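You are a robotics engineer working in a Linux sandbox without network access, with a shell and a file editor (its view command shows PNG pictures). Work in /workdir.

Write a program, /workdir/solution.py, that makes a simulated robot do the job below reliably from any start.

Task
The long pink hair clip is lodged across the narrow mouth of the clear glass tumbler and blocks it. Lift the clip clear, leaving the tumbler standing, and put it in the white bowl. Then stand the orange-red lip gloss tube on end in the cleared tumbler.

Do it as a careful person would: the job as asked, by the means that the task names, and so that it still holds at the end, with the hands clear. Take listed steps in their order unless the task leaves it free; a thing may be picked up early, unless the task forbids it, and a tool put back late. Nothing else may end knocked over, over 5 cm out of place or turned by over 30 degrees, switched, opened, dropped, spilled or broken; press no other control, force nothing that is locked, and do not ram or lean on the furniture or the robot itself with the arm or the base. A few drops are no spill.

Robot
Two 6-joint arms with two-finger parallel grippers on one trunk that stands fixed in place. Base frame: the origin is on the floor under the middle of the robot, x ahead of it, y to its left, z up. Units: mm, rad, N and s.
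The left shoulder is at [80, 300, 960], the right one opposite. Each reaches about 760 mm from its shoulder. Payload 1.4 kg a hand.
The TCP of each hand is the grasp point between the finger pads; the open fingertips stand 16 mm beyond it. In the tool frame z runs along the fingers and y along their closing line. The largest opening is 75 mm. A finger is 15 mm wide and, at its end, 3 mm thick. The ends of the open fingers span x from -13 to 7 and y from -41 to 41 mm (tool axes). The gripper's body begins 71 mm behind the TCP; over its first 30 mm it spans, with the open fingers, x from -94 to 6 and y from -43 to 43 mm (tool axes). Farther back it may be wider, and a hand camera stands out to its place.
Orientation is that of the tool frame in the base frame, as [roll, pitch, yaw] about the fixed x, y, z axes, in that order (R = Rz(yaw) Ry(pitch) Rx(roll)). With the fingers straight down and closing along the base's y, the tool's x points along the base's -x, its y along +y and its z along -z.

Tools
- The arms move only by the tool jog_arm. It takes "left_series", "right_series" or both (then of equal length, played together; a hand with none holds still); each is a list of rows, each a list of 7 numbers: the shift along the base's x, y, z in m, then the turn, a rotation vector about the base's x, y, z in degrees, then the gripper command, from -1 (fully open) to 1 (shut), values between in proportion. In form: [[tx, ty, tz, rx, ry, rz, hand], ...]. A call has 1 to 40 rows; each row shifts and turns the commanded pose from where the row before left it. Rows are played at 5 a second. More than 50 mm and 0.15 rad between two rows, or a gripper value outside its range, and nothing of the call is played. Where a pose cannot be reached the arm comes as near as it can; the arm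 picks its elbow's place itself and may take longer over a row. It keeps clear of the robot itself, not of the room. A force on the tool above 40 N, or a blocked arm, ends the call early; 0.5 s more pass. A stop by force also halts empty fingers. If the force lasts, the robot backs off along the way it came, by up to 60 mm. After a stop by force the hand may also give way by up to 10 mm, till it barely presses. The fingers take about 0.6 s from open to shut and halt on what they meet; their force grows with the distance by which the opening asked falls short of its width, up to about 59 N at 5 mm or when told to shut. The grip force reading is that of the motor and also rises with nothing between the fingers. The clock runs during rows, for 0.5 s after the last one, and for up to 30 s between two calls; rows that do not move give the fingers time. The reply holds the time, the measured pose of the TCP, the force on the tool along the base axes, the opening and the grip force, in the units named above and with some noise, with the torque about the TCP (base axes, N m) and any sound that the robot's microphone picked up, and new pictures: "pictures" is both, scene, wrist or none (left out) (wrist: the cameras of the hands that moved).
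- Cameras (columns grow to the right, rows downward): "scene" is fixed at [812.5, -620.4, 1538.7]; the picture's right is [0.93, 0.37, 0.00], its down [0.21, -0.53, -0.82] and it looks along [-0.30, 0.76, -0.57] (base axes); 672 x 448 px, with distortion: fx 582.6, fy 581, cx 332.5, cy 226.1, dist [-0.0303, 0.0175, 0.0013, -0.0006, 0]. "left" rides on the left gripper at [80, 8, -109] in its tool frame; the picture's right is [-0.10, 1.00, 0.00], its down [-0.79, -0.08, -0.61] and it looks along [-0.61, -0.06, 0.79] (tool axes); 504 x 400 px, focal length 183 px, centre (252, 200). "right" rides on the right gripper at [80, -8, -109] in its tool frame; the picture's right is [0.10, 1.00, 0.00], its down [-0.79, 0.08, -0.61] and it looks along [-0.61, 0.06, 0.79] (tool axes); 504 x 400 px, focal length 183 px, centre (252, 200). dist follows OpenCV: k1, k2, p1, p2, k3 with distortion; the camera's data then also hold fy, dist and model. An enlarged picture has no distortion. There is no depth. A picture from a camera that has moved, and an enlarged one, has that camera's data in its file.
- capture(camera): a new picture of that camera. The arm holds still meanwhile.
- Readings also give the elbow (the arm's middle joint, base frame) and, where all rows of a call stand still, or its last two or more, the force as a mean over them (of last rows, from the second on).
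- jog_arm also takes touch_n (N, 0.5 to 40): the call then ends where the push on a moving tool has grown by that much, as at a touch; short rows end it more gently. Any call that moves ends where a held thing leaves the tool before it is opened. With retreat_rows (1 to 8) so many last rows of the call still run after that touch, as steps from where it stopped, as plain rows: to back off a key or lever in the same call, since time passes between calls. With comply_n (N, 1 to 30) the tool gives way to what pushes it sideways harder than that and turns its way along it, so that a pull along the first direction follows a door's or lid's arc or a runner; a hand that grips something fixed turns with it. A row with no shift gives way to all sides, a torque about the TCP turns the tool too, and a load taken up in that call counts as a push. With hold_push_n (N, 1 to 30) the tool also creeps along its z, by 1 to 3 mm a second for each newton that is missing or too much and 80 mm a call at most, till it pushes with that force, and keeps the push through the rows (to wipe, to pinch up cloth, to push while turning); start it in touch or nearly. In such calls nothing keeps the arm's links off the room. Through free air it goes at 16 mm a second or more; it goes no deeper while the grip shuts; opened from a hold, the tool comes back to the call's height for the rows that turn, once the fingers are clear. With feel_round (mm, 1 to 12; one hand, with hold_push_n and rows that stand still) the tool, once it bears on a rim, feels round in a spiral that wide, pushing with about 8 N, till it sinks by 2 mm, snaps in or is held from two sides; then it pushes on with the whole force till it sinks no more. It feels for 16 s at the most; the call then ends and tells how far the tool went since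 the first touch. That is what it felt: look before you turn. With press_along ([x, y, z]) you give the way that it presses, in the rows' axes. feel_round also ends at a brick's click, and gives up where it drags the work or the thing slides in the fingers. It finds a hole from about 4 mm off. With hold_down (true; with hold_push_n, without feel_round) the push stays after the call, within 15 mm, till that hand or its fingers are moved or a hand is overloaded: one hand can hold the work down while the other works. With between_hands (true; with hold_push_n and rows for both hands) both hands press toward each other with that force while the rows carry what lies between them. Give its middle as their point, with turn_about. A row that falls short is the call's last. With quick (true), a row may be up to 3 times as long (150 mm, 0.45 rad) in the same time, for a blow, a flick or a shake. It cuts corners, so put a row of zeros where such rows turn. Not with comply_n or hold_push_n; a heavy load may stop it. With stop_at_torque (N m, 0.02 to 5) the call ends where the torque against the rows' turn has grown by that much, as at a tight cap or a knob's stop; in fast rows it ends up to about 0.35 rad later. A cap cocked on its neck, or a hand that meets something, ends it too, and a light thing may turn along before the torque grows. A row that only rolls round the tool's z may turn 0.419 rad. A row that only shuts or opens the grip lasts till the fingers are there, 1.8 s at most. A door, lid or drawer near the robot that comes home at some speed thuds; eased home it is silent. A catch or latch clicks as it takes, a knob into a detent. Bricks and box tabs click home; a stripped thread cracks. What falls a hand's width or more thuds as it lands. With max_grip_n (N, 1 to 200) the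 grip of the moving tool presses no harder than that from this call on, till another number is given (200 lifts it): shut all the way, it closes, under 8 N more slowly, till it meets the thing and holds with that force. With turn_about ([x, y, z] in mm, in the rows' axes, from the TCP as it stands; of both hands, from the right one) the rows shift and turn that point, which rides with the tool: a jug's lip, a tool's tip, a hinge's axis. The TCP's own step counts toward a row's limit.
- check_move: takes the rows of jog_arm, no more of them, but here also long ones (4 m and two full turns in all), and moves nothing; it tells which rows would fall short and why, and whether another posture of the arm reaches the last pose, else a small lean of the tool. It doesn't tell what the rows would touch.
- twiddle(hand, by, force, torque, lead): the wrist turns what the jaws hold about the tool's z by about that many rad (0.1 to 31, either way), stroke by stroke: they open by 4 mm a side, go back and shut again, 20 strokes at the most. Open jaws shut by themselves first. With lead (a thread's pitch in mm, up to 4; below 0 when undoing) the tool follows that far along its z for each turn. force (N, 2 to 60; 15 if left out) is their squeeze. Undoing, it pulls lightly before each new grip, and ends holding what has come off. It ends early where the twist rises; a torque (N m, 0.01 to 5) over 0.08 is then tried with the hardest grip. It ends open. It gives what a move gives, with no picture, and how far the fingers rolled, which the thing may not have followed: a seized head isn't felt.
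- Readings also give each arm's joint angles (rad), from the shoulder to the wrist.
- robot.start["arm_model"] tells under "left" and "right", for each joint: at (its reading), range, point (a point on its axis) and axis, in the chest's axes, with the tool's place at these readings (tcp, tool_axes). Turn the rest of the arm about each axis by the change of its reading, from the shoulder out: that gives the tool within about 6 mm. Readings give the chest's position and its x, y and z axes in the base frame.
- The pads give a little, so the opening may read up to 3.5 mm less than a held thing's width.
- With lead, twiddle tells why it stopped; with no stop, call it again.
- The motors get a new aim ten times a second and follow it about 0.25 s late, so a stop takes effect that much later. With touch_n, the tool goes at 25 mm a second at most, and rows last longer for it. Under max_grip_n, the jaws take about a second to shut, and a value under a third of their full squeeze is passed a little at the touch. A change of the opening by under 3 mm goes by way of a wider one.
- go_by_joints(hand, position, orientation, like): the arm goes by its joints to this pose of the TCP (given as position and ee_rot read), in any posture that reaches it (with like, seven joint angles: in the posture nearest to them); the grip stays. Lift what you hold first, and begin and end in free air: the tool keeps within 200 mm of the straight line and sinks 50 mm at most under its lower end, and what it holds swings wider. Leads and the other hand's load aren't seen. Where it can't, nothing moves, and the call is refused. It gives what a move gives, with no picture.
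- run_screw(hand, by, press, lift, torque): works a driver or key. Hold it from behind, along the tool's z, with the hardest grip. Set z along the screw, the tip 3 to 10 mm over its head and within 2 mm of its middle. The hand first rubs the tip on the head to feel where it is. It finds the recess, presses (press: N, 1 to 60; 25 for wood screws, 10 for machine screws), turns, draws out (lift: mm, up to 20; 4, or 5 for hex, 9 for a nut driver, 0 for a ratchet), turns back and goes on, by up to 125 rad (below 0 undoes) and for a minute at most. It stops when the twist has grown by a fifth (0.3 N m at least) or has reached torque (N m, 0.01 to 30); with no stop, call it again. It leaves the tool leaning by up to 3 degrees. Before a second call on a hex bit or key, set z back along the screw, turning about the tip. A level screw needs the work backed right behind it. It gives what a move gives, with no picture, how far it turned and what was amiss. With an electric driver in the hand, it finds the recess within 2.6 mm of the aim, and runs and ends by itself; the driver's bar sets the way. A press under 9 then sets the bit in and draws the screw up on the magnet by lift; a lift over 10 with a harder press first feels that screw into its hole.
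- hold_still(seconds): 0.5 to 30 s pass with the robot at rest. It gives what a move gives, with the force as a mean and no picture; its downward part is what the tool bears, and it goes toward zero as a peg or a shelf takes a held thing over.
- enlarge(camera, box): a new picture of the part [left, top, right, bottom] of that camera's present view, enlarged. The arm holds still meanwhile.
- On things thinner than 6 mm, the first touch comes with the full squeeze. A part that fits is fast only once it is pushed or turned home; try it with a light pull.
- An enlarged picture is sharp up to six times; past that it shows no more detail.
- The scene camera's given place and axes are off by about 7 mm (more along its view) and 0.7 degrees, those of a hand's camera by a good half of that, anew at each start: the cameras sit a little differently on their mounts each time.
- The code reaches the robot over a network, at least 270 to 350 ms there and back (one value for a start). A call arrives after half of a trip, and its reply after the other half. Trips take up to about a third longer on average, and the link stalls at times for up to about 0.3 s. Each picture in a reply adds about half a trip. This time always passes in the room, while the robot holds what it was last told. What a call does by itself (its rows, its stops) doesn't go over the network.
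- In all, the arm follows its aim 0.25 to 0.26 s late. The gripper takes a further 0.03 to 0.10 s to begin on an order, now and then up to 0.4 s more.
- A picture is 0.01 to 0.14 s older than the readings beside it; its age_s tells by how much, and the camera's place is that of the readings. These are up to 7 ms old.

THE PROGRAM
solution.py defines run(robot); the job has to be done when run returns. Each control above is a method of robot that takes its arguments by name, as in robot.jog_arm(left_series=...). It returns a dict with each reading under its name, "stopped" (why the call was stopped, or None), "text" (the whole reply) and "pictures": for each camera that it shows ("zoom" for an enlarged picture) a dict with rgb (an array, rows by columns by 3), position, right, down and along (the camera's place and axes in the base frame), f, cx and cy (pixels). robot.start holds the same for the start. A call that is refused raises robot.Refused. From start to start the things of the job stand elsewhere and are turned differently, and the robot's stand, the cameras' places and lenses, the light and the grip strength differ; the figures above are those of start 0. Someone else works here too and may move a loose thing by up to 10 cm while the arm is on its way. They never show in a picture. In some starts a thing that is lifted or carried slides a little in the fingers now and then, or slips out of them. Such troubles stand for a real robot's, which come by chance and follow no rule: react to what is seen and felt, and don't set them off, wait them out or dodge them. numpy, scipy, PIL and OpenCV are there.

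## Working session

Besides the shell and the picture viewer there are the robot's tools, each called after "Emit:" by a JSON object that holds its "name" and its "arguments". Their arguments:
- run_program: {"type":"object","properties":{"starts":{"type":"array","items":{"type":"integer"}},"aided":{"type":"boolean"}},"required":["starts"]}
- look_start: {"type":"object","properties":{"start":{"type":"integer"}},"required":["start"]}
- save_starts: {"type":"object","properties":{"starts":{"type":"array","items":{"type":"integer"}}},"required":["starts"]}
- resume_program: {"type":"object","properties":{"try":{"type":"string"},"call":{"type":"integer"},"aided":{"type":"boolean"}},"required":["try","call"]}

Start 0 reads:
time_s: 0.0
left_position: [397.0, 301.3, 886.8]
left_ee_rot: [3.136, 0.0, 3.137]
left_wrist_force: [-0.1, 0.0, -0.7]
left_torque: [0.04, 0.0, -0.01]
left_grip_width: 75.3
left_grip_force: 0.0
left_joint angles: [-0.002, 0.464, 0.0, 1.623, 1.052, 1.576, -0.005]
left_elbow: [198.9, 300.5, 1198.2]
right_position: [397.7, -300.2, 885.7]
right_ee_rot: [-3.135, 0.005, -3.135]
right_wrist_force: [-0.2, -0.1, 0.0]
right_torque: [-0.04, 0.01, -0.02]
right_grip_width: 74.8
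right_grip_force: 0.2
right_joint angles: [0.003, 0.464, 0.0, 1.628, 1.044, 1.578, -0.003]
right_elbow: [199.5, -299.2, 1196.6]
chest position: [0.1, -0.1, 960.0]
chest axes: [[1.0, 0.0, 0.0], [0.0, 1.0, 0.0], [0.0, 0.0, 1.0]]
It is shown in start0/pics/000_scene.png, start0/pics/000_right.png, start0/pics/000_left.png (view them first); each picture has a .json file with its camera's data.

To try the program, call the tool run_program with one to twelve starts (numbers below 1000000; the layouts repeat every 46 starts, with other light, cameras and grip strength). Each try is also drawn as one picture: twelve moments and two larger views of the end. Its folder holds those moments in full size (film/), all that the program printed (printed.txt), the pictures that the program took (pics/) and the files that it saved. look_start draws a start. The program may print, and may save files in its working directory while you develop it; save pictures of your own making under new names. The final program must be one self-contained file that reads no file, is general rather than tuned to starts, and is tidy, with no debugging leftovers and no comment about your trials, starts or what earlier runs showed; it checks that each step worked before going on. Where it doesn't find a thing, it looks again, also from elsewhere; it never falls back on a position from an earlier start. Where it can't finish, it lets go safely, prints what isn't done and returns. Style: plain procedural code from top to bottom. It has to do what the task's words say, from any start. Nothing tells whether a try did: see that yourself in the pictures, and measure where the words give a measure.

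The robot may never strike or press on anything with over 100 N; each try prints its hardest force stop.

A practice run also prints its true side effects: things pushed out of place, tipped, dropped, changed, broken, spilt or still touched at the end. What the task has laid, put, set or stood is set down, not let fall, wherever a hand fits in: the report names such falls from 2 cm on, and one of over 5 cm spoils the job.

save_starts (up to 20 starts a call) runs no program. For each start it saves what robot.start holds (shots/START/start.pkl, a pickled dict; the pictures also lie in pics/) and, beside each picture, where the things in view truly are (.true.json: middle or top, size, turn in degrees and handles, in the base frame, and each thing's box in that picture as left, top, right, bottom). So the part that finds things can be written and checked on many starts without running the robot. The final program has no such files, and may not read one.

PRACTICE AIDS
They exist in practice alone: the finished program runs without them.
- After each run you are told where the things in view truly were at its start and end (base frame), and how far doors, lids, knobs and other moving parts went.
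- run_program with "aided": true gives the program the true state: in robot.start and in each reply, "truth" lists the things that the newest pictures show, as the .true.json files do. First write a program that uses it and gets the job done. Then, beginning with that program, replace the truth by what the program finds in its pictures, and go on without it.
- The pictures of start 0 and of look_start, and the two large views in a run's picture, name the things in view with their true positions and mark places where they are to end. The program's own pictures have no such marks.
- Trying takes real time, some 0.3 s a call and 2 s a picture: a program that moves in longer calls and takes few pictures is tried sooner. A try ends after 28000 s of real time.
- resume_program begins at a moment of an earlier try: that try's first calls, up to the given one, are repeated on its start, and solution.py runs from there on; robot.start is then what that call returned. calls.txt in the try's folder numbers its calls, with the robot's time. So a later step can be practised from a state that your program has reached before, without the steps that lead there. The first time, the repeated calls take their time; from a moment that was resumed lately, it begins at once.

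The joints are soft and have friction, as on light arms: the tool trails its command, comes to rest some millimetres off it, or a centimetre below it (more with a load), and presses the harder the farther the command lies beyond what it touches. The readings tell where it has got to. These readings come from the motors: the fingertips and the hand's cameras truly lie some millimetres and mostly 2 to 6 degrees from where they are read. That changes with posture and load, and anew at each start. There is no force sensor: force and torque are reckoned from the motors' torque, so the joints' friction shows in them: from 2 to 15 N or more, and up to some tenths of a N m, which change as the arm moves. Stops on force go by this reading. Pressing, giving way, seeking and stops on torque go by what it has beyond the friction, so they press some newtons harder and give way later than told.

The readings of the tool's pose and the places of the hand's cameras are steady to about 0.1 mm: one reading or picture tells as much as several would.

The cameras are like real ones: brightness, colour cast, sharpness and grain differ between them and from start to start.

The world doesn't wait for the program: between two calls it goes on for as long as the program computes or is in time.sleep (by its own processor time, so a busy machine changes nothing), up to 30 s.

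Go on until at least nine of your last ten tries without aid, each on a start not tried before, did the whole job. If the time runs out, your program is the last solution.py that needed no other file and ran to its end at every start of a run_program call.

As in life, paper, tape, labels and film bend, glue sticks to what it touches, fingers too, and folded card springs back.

```bash
cd /workdir && ls -laR . | head -50 && cat start0/pics/*.json
```

```text
.:
total 16
drwxr-xr-x  4 agent agent 4096 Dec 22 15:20 .
drwxr-xr-x 22 root  root  4096 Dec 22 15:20 ..
drwxr-xr-x  2 agent agent 4096 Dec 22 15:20 pics
drwxr-xr-x  3 agent agent 4096 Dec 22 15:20 start0

./pics:
total 8
drwxr-xr-x 2 agent agent 4096 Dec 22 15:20 .
drwxr-xr-x 4 agent agent 4096 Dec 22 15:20 ..

./start0:
total 12
drwxr-xr-x 3 agent agent 4096 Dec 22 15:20 .
drwxr-xr-x 4 agent agent 4096 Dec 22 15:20 ..
drwxr-xr-x 2 agent agent 4096 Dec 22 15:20 pics

./start0/pics:
total 1016
drwxr-xr-x 2 agent agent   4096 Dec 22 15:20 .
drwxr-xr-x 3 agent agent   4096 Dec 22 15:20 ..
-rw-r--r-- 1 agent agent    194 Jan  1  1970 000_left.json
-rw-r--r-- 1 agent agent 291217 Jan  1  1970 000_left.png
-rw-r--r-- 1 agent agent    197 Jan  1  1970 000_right.json
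-rw-r--r-- 1 agent agent 273701 Jan  1  1970 000_right.png
-rw-r--r-- 1 agent agent    274 Jan  1  1970 000_scene.json
-rw-r--r-- 1 agent agent 449022 Jan  1  1970 000_scene.png
{"position": [316.6, 309.0, 996.1], "right": [0.1024, 0.9947, 0.0048], "down": [0.786, -0.0838, 0.6126], "along": [0.6098, -0.059, -0.7904], "f": 183.4, "cx": 252.0, "cy": 200.0, "age_s": 0.032}{"position": [317.2, -307.4, 993.6], "right": [-0.1039, 0.9945, -0.0089], "down": [0.7827, 0.0872, 0.6162], "along": [0.6137, 0.0571, -0.7875], "f": 183.4, "cx": 252.0, "cy": 200.0, "age_s": 0.053}{"position": [812.5, -620.4, 1538.7], "right": [0.9288, 0.3706, 0.0], "down": [0.2114, -0.5296, -0.8215], "along": [-0.3045, 0.763, -0.5703], "f": 582.6, "cx": 332.5, "cy": 226.1, "fy": 581.0, "dist": [-0.0303, 0.0175, 0.0013, -0.0006, 0], "model": "radial", "age_s": 0.119}
```

View /workdir/start0/pics/000_scene.png

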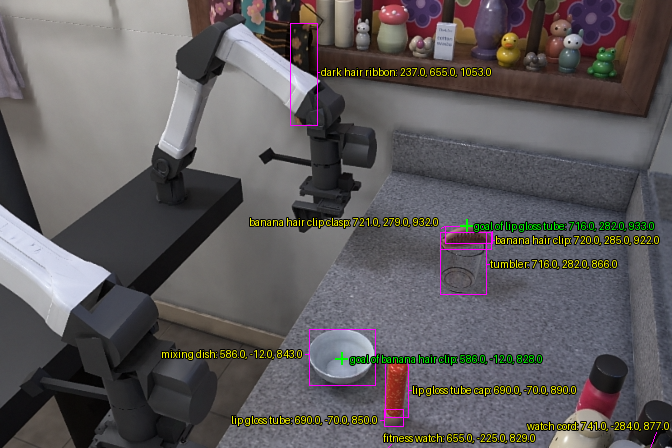

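View /workdir/start0/pics/000_right.png

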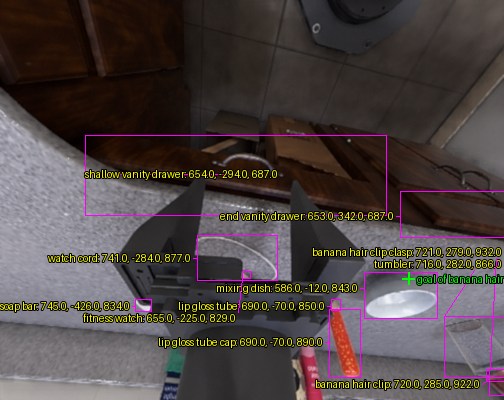

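View /workdir/start0/pics/000_left.png

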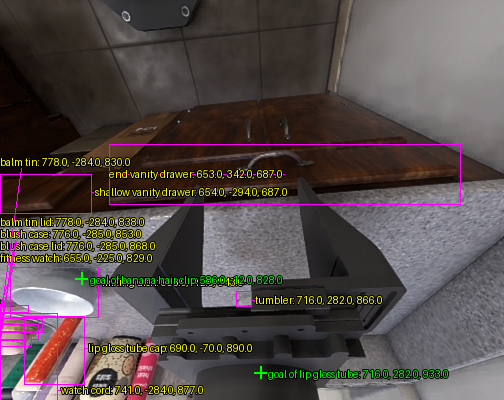

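Emit:
{"name": "save_starts", "arguments": {"starts": [0,1,2,3,4,5,6,7,8,9,10,11,12,13,14,15,16,17,18,19]}}

```text
shots/0: start.pkl, pics/000_scene.true.json, pics/000_right.true.json, pics/000_left.true.json
shots/1: start.pkl, pics/000_scene.true.json, pics/000_right.true.json, pics/000_left.true.json
shots/2: start.pkl, pics/000_scene.true.json, pics/000_right.true.json, pics/000_left.true.json
shots/3: start.pkl, pics/000_scene.true.json, pics/000_right.true.json, pics/000_left.true.json
shots/4: start.pkl, pics/000_scene.true.json, pics/000_right.true.json, pics/000_left.true.json
shots/5: start.pkl, pics/000_scene.true.json, pics/000_right.true.json, pics/000_left.true.json
shots/6: start.pkl, pics/000_scene.true.json, pics/000_right.true.json, pics/000_left.true.json
shots/7: start.pkl, pics/000_scene.true.json, pics/000_right.true.json, pics/000_left.true.json
shots/8: start.pkl, pics/000_scene.true.json, pics/000_right.true.json, pics/000_left.true.json
shots/9: start.pkl, pics/000_scene.true.json, pics/000_right.true.json, pics/000_left.true.json
shots/10: start.pkl, pics/000_scene.true.json, pics/000_right.true.json, pics/000_left.true.json
shots/11: start.pkl, pics/000_scene.true.json, pics/000_right.true.json, pics/000_left.true.json
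shots/12: start.pkl, pics/000_scene.true.json, pics/000_right.true.json, pics/000_left.true.json
shots/13: start.pkl, pics/000_scene.true.json, pics/000_right.true.json, pics/000_left.true.json
shots/14: start.pkl, pics/000_scene.true.json, pics/000_right.true.json, pics/000_left.true.json
shots/15: start.pkl, pics/000_scene.true.json, pics/000_right.true.json, pics/000_left.true.json
shots/16: start.pkl, pics/000_scene.true.json, pics/000_right.true.json, pics/000_left.true.json
shots/17: start.pkl, pics/000_scene.true.json, pics/000_right.true.json, pics/000_left.true.json
shots/18: start.pkl, pics/000_scene.true.json, pics/000_right.true.json, pics/000_left.true.json
shots/19: start.pkl, pics/000_scene.true.json, pics/000_right.true.json, pics/000_left.true.json
```

```bash
cd /workdir && ls -R shots | head -30; nproc; free -g; python3 -c "import cv2, scipy, numpy; print(cv2.__version__, scipy.__version__, numpy.__version__)"; pip list 2>/dev/null
```

```text
shots:
0
1
10
11
12
13
14
15
16
17
18
19
2
3
4
5
6
7
8
9

shots/0:
pics
start.pkl

shots/0/pics:
000_left.json
000_left.png
000_left.true.json
2
               total        used        free      shared  buff/cache   available
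Mem:               3           0           3           0           0           3
Swap:              0           0           0
4.12.0 1.16.1 2.3.5
```

```bash
cd /workdir && cat shots/0/pics/000_scene.true.json; echo; cat shots/0/pics/000_right.true.json; echo; python3 -c "
import pickle
d=pickle.load(open('shots/0/start.pkl','rb'))
for k,v in d.items():
    if k=='pictures':
        for c,p in v.items(): print(c,{a:(b if a!='rgb' else b.shape) for a,b in p.items()})
    else: print(k,v)
"
```

```text
{"time_s": 0.0, "things": [{"name": "banana hair clip", "centre": [720.0, 285.0, 922.0], "size": [22.0, 92.0, 19.0], "yaw": -56.0, "tilt": 0, "foot_top_z": [912.0, 931.0], "box": [440, 232, 491, 249]}, {"name": "mixing dish", "centre": [586.0, -12.0, 843.0], "size": [104.0, 101.0, 46.0], "yaw": -167.0, "tilt": 0, "foot_top_z": [820.0, 866.0], "box": [309, 329, 375, 385]}, {"name": "lip gloss tube", "centre": [690.0, -70.0, 850.0], "size": [27.0, 27.0, 60.0], "yaw": -180.0, "tilt": 0, "foot_top_z": [820.0, 880.0], "box": [384, 409, 403, 426]}, {"name": "tumbler", "centre": [716.0, 282.0, 866.0], "size": [80.0, 78.0, 92.0], "yaw": -56.0, "tilt": 0, "foot_top_z": [820.0, 912.0], "box": [440, 232, 486, 294]}, {"name": "fitness watch", "centre": [655.0, -225.0, 829.0], "size": [228.0, 34.0, 17.0], "yaw": -120.0, "tilt": 0, "foot_top_z": [821.0, 838.0], "box": [383, 451, 399, 456]}, {"name": "shallow vanity drawer", "centre": [654.0, -294.0, 687.0], "handles": [[453.0, -294.0, 701.0]], "moves": "slides", "axis": [-1.0, 0.0, 0.0], "now": 0.0, "shut_open": [0.0, 330.0]}, {"name": "end vanity drawer", "centre": [653.0, 342.0, 687.0], "handles": [[453.0, 342.0, 702.0]], "moves": "slides", "axis": [-1.0, 0.0, 0.0], "now": 0.0, "shut_open": [0.0, 330.0]}, {"name": "banana hair clip clasp",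 "centre": [721.0, 279.0, 932.0], "handles": [[684.0, 260.0, 920.0]], "moves": "turns", "axis": [-0.56, 0.83, 0.0], "pivot": [757.0, 309.0, 918.0], "now": -0.0, "shut_open": [0.0, 100.0], "box": [445, 226, 492, 243]}, {"name": "watch cord", "centre": [741.0, -284.0, 877.0], "corners": [[955.0, -258.0, 1127.0], [955.0, -258.0, 1127.0], [589.0, -225.0, 822.0], [541.0, -348.0, 822.0]], "top_z": 1127.0, "box": [648, 453, 664, 455]}, {"name": "lip gloss tube cap", "centre": [690.0, -70.0, 890.0], "size": [28.0, 28.0, 96.0], "yaw": -180.0, "tilt": 0, "foot_top_z": [842.0, 938.0], "box": [385, 358, 408, 417]}, {"name": "soap bar", "centre": [745.0, -426.0, 834.0], "size": [92.0, 60.0, 28.0], "yaw": -72.0, "tilt": 0, "foot_top_z": [820.0, 848.0]}, {"name": "blush case lid", "centre": [776.0, -285.0, 868.0], "handles": [[743.0, -291.0, 863.0]], "moves": "turns", "axis": [-0.17, 0.98, 0.0], "pivot": [808.0, -279.0, 861.0], "now": -0.0, "shut_open": [0.0, 110.0]}, {"name": "blush case", "centre": [776.0, -285.0, 853.0], "size": [86.0, 66.0, 17.0], "yaw": -80.0, "tilt": 0, "foot_top_z": [844.0, 861.0]}, {"name": "balm tin lid", "centre": [778.0, -284.0, 838.0], "size": [77.0, 77.0, 12.0], "yaw": -120.0, "tilt": 0, "foot_top_z": [832.0, 844.0]}, {"name": "balm tin", "centre": [778.0, -284.0, 830.0], "size": [76.0, 74.0, 20.0], "yaw": -120.0, "tilt": 0, "foot_top_z": [820.0, 840.0]}, {"name": "dark hair ribbon", "centre": [237.0, 655.0, 1053.0], "corners": [[261.0, 636.0, 1166.0], [259.0, 686.0, 1078.0], [230.0, 684.0, 1069.0], [210.0, 640.0, 987.0]], "top_z": 1176.0, "own_corners": [[216.0, 639.0, 927.0], [251.0, 641.0, 925.0], [254.0, 682.0, 938.0], [221.0, 668.0, 935.0]], "lies_open": 0.12, "box": [290, 23, 317, 125]}]}
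{"time_s": 0.0, "things": [{"name": "banana hair clip", "centre": [720.0, 285.0, 922.0], "size": [22.0, 92.0, 19.0], "yaw": -56.0, "tilt": 0, "foot_top_z": [912.0, 931.0], "box": [486, 369, 504, 381]}, {"name": "mixing dish", "centre": [586.0, -12.0, 843.0], "size": [104.0, 101.0, 46.0], "yaw": -167.0, "tilt": 0, "foot_top_z": [820.0, 866.0], "box": [364, 272, 437, 318]}, {"name": "lip gloss tube", "centre": [690.0, -70.0, 850.0], "size": [27.0, 27.0, 60.0], "yaw": -180.0, "tilt": 0, "foot_top_z": [820.0, 880.0], "box": [331, 299, 340, 310]}, {"name": "tumbler", "centre": [716.0, 282.0, 866.0], "size": [80.0, 78.0, 92.0], "yaw": -56.0, "tilt": 0, "foot_top_z": [820.0, 912.0], "box": [444, 316, 504, 377]}, {"name": "fitness watch", "centre": [655.0, -225.0, 829.0], "size": [228.0, 34.0, 17.0], "yaw": -120.0, "tilt": 0, "foot_top_z": [821.0, 838.0], "box": [242, 271, 250, 278]}, {"name": "shallow vanity drawer", "centre": [654.0, -294.0, 687.0], "handles": [[453.0, -294.0, 701.0]], "moves": "slides", "axis": [-1.0, 0.0, 0.0], "now": 0.0, "shut_open": [0.0, 330.0], "box": [85, 135, 386, 215]}, {"name": "end vanity drawer", "centre": [653.0, 342.0, 687.0], "handles": [[453.0, 342.0, 702.0]], "moves": "slides", "axis": [-1.0, 0.0, 0.0], "now": 0.0, "shut_open": [0.0, 330.0], "box": [400, 191, 504, 237]}, {"name": "banana hair clip clasp", "centre": [721.0, 279.0, 932.0], "handles": [[684.0, 260.0, 920.0]], "moves": "turns", "axis": [-0.56, 0.83, 0.0], "pivot": [757.0, 309.0, 918.0], "now": -0.0, "shut_open": [0.0, 100.0], "box": [489, 377, 504, 395]}, {"name": "watch cord", "centre": [741.0, -284.0, 877.0], "corners": [[955.0, -258.0, 1127.0], [955.0, -258.0, 1127.0], [589.0, -225.0, 822.0], [541.0, -348.0, 822.0]], "top_z": 1127.0, "box": [197, 235, 277, 280]}, {"name": "lip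 gloss tube cap", "centre": [690.0, -70.0, 890.0], "size": [28.0, 28.0, 96.0], "yaw": -180.0, "tilt": 0, "foot_top_z": [842.0, 938.0], "box": [329, 309, 360, 377]}, {"name": "soap bar", "centre": [745.0, -426.0, 834.0], "size": [92.0, 60.0, 28.0], "yaw": -72.0, "tilt": 0, "foot_top_z": [820.0, 848.0], "box": [135, 299, 151, 311]}, {"name": "blush case lid", "centre": [776.0, -285.0, 868.0], "handles": [[743.0, -291.0, 863.0]], "moves": "turns", "axis": [-0.17, 0.98, 0.0], "pivot": [808.0, -279.0, 861.0], "now": -0.0, "shut_open": [0.0, 110.0]}, {"name": "blush case", "centre": [776.0, -285.0, 853.0], "size": [86.0, 66.0, 17.0], "yaw": -80.0, "tilt": 0, "foot_top_z": [844.0, 861.0]}, {"name": "balm tin lid", "centre": [778.0, -284.0, 838.0], "size": [77.0, 77.0, 12.0], "yaw": -120.0, "tilt": 0, "foot_top_z": [832.0, 844.0]}, {"name": "balm tin", "centre": [778.0, -284.0, 830.0], "size": [76.0, 74.0, 20.0], "yaw": -120.0, "tilt": 0, "foot_top_z": [820.0, 840.0]}, {"name": "dark hair ribbon", "centre": [237.0, 655.0, 1053.0], "corners": [[261.0, 636.0, 1166.0], [259.0, 686.0, 1078.0], [230.0, 684.0, 1069.0], [210.0, 640.0, 987.0]], "top_z": 1176.0, "own_corners": [[216.0, 639.0, 927.0], [251.0, 641.0, 925.0], [254.0, 682.0, 938.0], [221.0, 668.0, 935.0]], "lies_open": 0.12}]}
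stopped None
text time_s: 0.0
left_position: [397.0, 301.3, 886.8]
left_ee_rot: [3.136, 0.0, 3.137]
left_wrist_force: [-0.1, 0.0, -0.7]
left_torque: [0.04, 0.0, -0.01]
left_grip_width: 75.3
left_grip_force: 0.0
left_joint angles: [-0.002, 0.464, 0.0, 1.623, 1.052, 1.576, -0.005]
left_elbow: [198.9, 300.5, 1198.2]
right_position: [397.7, -300.2, 885.7]
right_ee_rot: [-3.135, 0.005, -3.135]
right_wrist_force: [-0.2, -0.1, 0.0]
right_torque: [-0.04, 0.01, -0.02]
right_grip_width: 74.8
right_grip_force: 0.2
right_joint angles: [0.003, 0.464, 0.0, 1.628, 1.044, 1.578, -0.003]
right_elbow: [199.5, -299.2, 1196.6]
chest position: [0.1, -0.1, 960.0]
chest axes: [[1.0, 0.0, 0.0], [0.0, 1.0, 0.0], [0.0, 0.0, 1.0]]
time_s 0.0
left_position [397.0, 301.3, 886.8]
left_ee_rot [3.136, 0.0, 3.137]
left_wrist_force [-0.1, 0.0, -0.7]
left_torque [0.04, 0.0, -0.01]
left_grip_width 75.3
left_grip_force 0.0
left_joint angles [-0.002, 0.464, 0.0, 1.623, 1.052, 1.576, -0.005]
left_elbow [198.9, 300.5, 1198.2]
right_position [397.7, -300.2, 885.7]
right_ee_rot [-3.135, 0.005, -3.135]
right_wrist_force [-0.2, -0.1, 0.0]
right_torque [-0.04, 0.01, -0.02]
right_grip_width 74.8
right_grip_force 0.2
right_joint angles [0.003, 0.464, 0.0, 1.628, 1.044, 1.578, -0.003]
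right_elbow [199.5, -299.2, 1196.6]
chest position [0.1, -0.1, 960.0]
chest axes [[1.0, 0.0, 0.0], [0.0, 1.0, 0.0], [0.0, 0.0, 1.0]]
scene {'position': array([ 812.5, -620.4, 1538.7]), 'right': array([0.9288, 0.3706, 0.    ]), 'down': array([ 0.2114, -0.5296, -0.8215]), 'along': array([-0.3045,  0.763 , -0.5703]), 'f': 582.6, 'cx': 332.5, 'cy': 226.1, 'fy': 581.0, 'dist': array([-0.0303,  0.0175,  0.0013, -0.0006,  0.    ]), 'model': 'radial', 'age_s': 0.119, 'rgb': (448, 672, 3)}
right {'position': array([ 317.2, -307.4,  993.6]), 'right': array([-0.1039,  0.9945, -0.0089]), 'down': array([0.7827, 0.0872, 0.6162]), 'along': array([ 0.6137,  0.0571, -0.7875]), 'f': 183.4, 'cx': 252.0, 'cy': 200.0, 'age_s': 0.053, 'rgb': (400, 504, 3)}
left {'position': array([316.6, 309. , 996.1]), 'right': array([0.1024, 0.9947, 0.0048]), 'down': array([ 0.786 , -0.0838,  0.6126]), 'along': array([ 0.6098, -0.059 , -0.7904]), 'f': 183.4, 'cx': 252.0, 'cy': 200.0, 'age_s': 0.032, 'rgb': (400, 504, 3)}
arm_model {'left': {'at': [-0.00087, 0.46426, 0.0, 1.62403, 1.05278, 1.57656, -0.00524], 'range': [[-2.58309, 3.01942], [-1.53589, 2.05949], [0.0, 0.0], [0.03491, 3.05433], [-1.53589, 1.53589], [0.03491, 3.10669], [-2.05949, 2.05949]], 'point': [[60.0, 300.0, -40.9], [80.0, 300.0, 0.0], [80.0, 300.0, 0.0], [198.2, 300.1, 236.1], [440.8, 300.3, 167.0], [480.4, 300.4, 93.0], [440.9, 300.6, 57.7]], 'axis': [[0.0, 0.0, -1.0], [-0.0009, 1.0, 0.0], [0.0, 0.0, 0.0], [-0.0009, 1.0, 0.0], [-0.0009, 1.0, 0.0], [1.0, 0.0009, 0.0005], [-0.0005, -0.0057, 1.0]], 'slides': [False, False, False, False, False, False, False], 'tcp': [396.9, 301.5, -73.3], 'tool_axes': [[-1.0, 0.0044, -0.0005], [0.0044, 1.0, 0.0058], [0.0005, 0.0057, -1.0]]}, 'right': {'at': [0.00314, 0.46408, 0.0, 1.62769, 1.04406, 1.5776, -0.00349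], 'range': [[-2.58309, 3.01942], [-1.53589, 2.05949], [0.0, 0.0], [0.03491, 3.05433], [-1.53589, 1.53589], [0.03491, 3.10669], [-2.05949, 2.05949]], 'point': [[60.0, -300.0, -40.9], [80.0, -299.9, 0.0], [80.0, -299.9, 0.0], [198.2, -299.5, 236.1], [440.5, -298.8, 166.2], [480.5, -298.7, 92.4], [441.2, -299.0, 56.9]], 'axis': [[0.0, 0.0, 1.0], [-0.0031, 1.0, 0.0], [0.0, 0.0, 0.0], [-0.0031, 1.0, 0.0], [-0.0031, 1.0, 0.0], [-1.0, -0.0031, -0.0057], [0.0057, -0.0068, -1.0]], 'slides': [False, False, False, False, False, False, False], 'tcp': [397.9, -300.2, -74.4], 'tool_axes': [[-1.0, -0.0067, -0.0057], [-0.0066, 1.0, -0.0069], [0.0057, -0.0068, -1.0]]}}
```

```bash
cd /workdir && mkdir -p v && python3 -c "
import cv2,numpy as np
for k in range(0,20,9):
    ims=[cv2.imread(f'shots/{i}/pics/000_scene.png') if i<20 else np.zeros((448,672,3),np.uint8) for i in range(k,k+9)]
    for j,im in enumerate(ims): cv2.putText(im,str(k+j),(5,25),0,0.8,(0,255,255),2)
    cv2.imwrite(f'v/m{k}.png',np.vstack([np.hstack(ims[r*3:r*3+3]) for r in range(3)]))
"
```

```text
(no output)
```

View /workdir/v/m0.png

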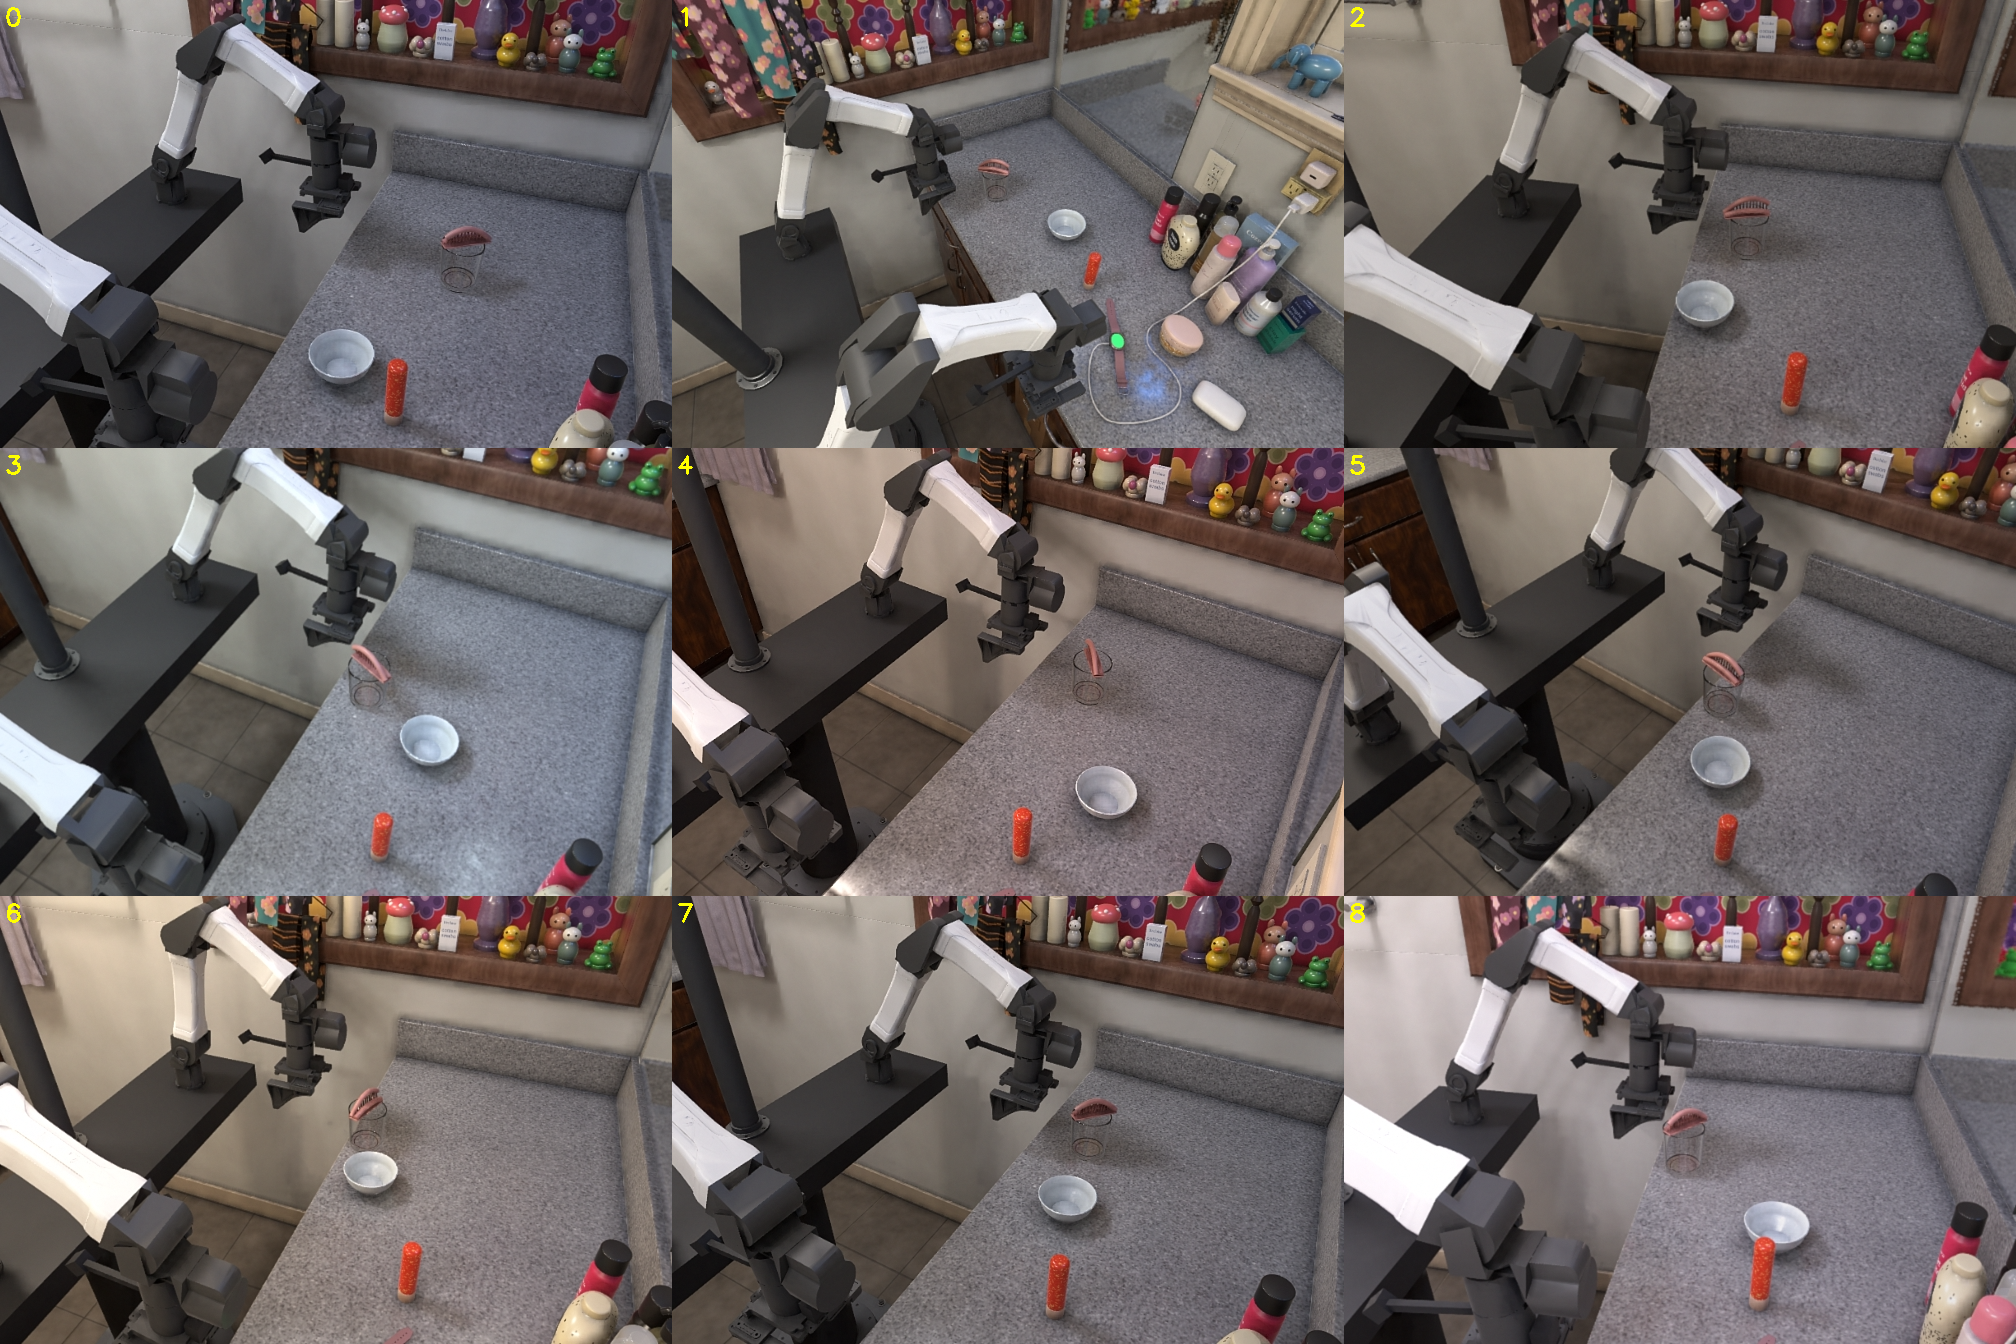

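View /workdir/v/m9.png

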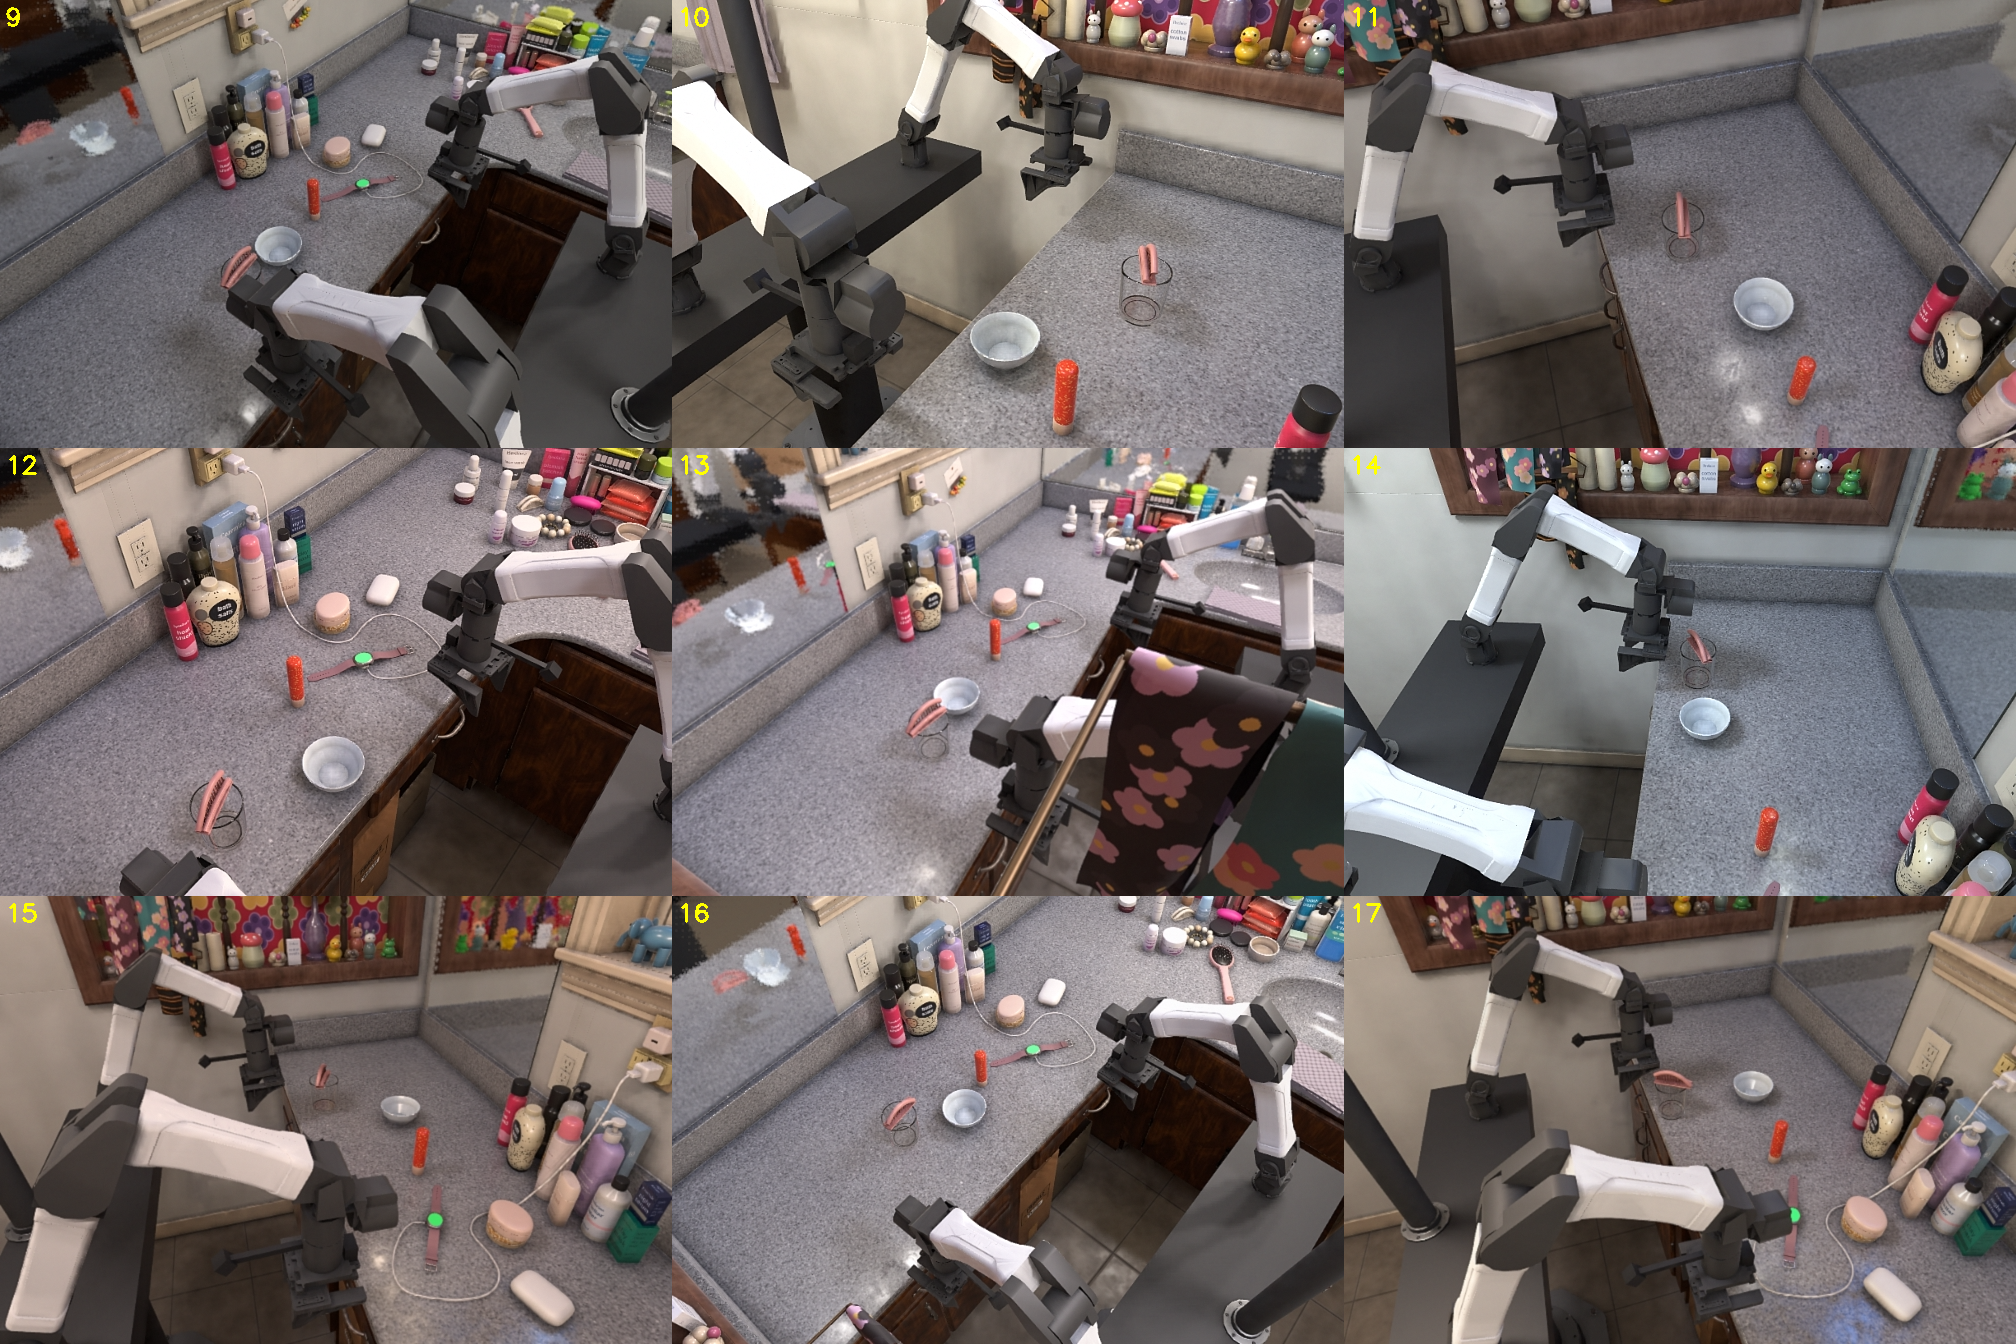

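Emit:
{"name": "save_starts", "arguments": {"starts": [20,21,22,23,24,25,26,27,28,29,30,31,32,33,34,35,36,37,38,39]}}

```text
shots/20: start.pkl, pics/000_scene.true.json, pics/000_right.true.json, pics/000_left.true.json
shots/21: start.pkl, pics/000_scene.true.json, pics/000_right.true.json, pics/000_left.true.json
shots/22: start.pkl, pics/000_scene.true.json, pics/000_right.true.json, pics/000_left.true.json
shots/23: start.pkl, pics/000_scene.true.json, pics/000_right.true.json, pics/000_left.true.json
shots/24: start.pkl, pics/000_scene.true.json, pics/000_right.true.json, pics/000_left.true.json
shots/25: start.pkl, pics/000_scene.true.json, pics/000_right.true.json, pics/000_left.true.json
shots/26: start.pkl, pics/000_scene.true.json, pics/000_right.true.json, pics/000_left.true.json
shots/27: start.pkl, pics/000_scene.true.json, pics/000_right.true.json, pics/000_left.true.json
shots/28: start.pkl, pics/000_scene.true.json, pics/000_right.true.json, pics/000_left.true.json
shots/29: start.pkl, pics/000_scene.true.json, pics/000_right.true.json, pics/000_left.true.json
shots/30: start.pkl, pics/000_scene.true.json, pics/000_right.true.json, pics/000_left.true.json
shots/31: start.pkl, pics/000_scene.true.json, pics/000_right.true.json, pics/000_left.true.json
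shots/32: start.pkl, pics/000_scene.true.json, pics/000_right.true.json, pics/000_left.true.json
shots/33: start.pkl, pics/000_scene.true.json, pics/000_right.true.json, pics/000_left.true.json
shots/34: start.pkl, pics/000_scene.true.json, pics/000_right.true.json, pics/000_left.true.json
shots/35: start.pkl, pics/000_scene.true.json, pics/000_right.true.json, pics/000_left.true.json
shots/36: start.pkl, pics/000_scene.true.json, pics/000_right.true.json, pics/000_left.true.json
shots/37: start.pkl, pics/000_scene.true.json, pics/000_right.true.json, pics/000_left.true.json
shots/38: start.pkl, pics/000_scene.true.json, pics/000_right.true.json, pics/000_left.true.json
shots/39: start.pkl, pics/000_scene.true.json, pics/000_right.true.json, pics/000_left.true.json
```

```bash
cd /workdir && cat > tab.py <<'E'
import json,glob,pickle,numpy as np,os
for i in sorted(int(x) for x in os.listdir('shots')):
    T={}
    for c in ['left','right','scene']:
        for t in json.load(open(f'shots/{i}/pics/000_{c}.true.json'))['things']: T[t['name']]=t
    s=json.load(open(f'shots/{i}/pics/000_scene.json'))
    f=lambda n: (' '.join('%4d'%v for v in T[n]['centre'])+' '+'x'.join('%d'%v for v in T[n]['size'])+' y%4d t%d'%(T[n]['yaw'],T[n]['tilt'])) if n in T else 'None'
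    print('%2d'%i,'|',f('banana hair clip'),'|',f('tumbler'),'|',f('mixing dish'),'|',f('lip gloss tube cap'),'|',[int(v) for v in s['position']],int(s['f']), T['end vanity drawer']['handles'][0], T['end vanity drawer']['axis'][:2])
E
python3 tab.py
```

```text
 0 |  720  285  922 22x92x19 y -56 t0 |  716  282  866 80x78x92 y -56 t0 |  586  -12  843 104x101x46 y-167 t0 |  690  -70  890 28x28x96 y-180 t0 | [812, -620, 1538] 582 [453.0, 342.0, 702.0] [-1.0, 0.0]
 1 |  631  295  922 22x92x19 y  48 t0 |  635  292  866 80x78x92 y  48 t0 |  735   55  843 104x101x46 y-166 t0 |  690 -120  890 28x28x96 y-180 t0 | [274, -516, 1617] 382 [453.0, 292.0, 702.0] [-1.0, 0.0]
 2 |  577  303  922 22x92x19 y 107 t0 |  582  304  866 80x78x92 y 107 t0 |  529   94  843 104x101x46 y  -4 t0 |  690  -70  890 28x28x96 y-180 t0 | [639, -603, 1551] 541 [453.0, 342.0, 702.0] [-1.0, 0.0]
 3 |  546  222  922 22x92x19 y-115 t0 |  541  224  866 80x78x92 y-115 t0 |  692  150  843 104x101x46 y  -9 t0 |  690  -70  890 28x28x96 y-180 t0 | [787, -444, 1653] 554 [453.0, 342.0, 702.0] [-1.0, 0.0]
 4 |  611  337  922 22x92x19 y-142 t0 |  608  341  866 80x78x92 y-142 t0 |  758   95  843 104x101x46 y-170 t0 |  690  -70  890 28x28x96 y-180 t0 | [923, -503, 1628] 563 [453.0, 342.0, 702.0] [-1.0, 0.0]
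 5 |  508  155  922 22x92x19 y  76 t0 |  513  154  866 80x78x92 y  76 t0 |  600   11  843 104x101x46 y -14 t0 |  690 -120  890 28x28x96 y-180 t0 | [834, -456, 1581] 499 [453.0, 292.0, 702.0] [-1.0, 0.0]Traceback (most recent call last):
  File "/workdir/tab.py", line 8, in <module>
    print('%2d'%i,'|',f('banana hair clip'),'|',f('tumbler'),'|',f('mixing dish'),'|',f('lip gloss tube cap'),'|',[int(v) for v in s['position']],int(s['f']), T['end vanity drawer']['handles'][0], T['end vanity drawer']['axis'][:2])
                                                                                                                                                               ~^^^^^^^^^^^^^^^^^^^^^
KeyError: 'end vanity drawer'
```

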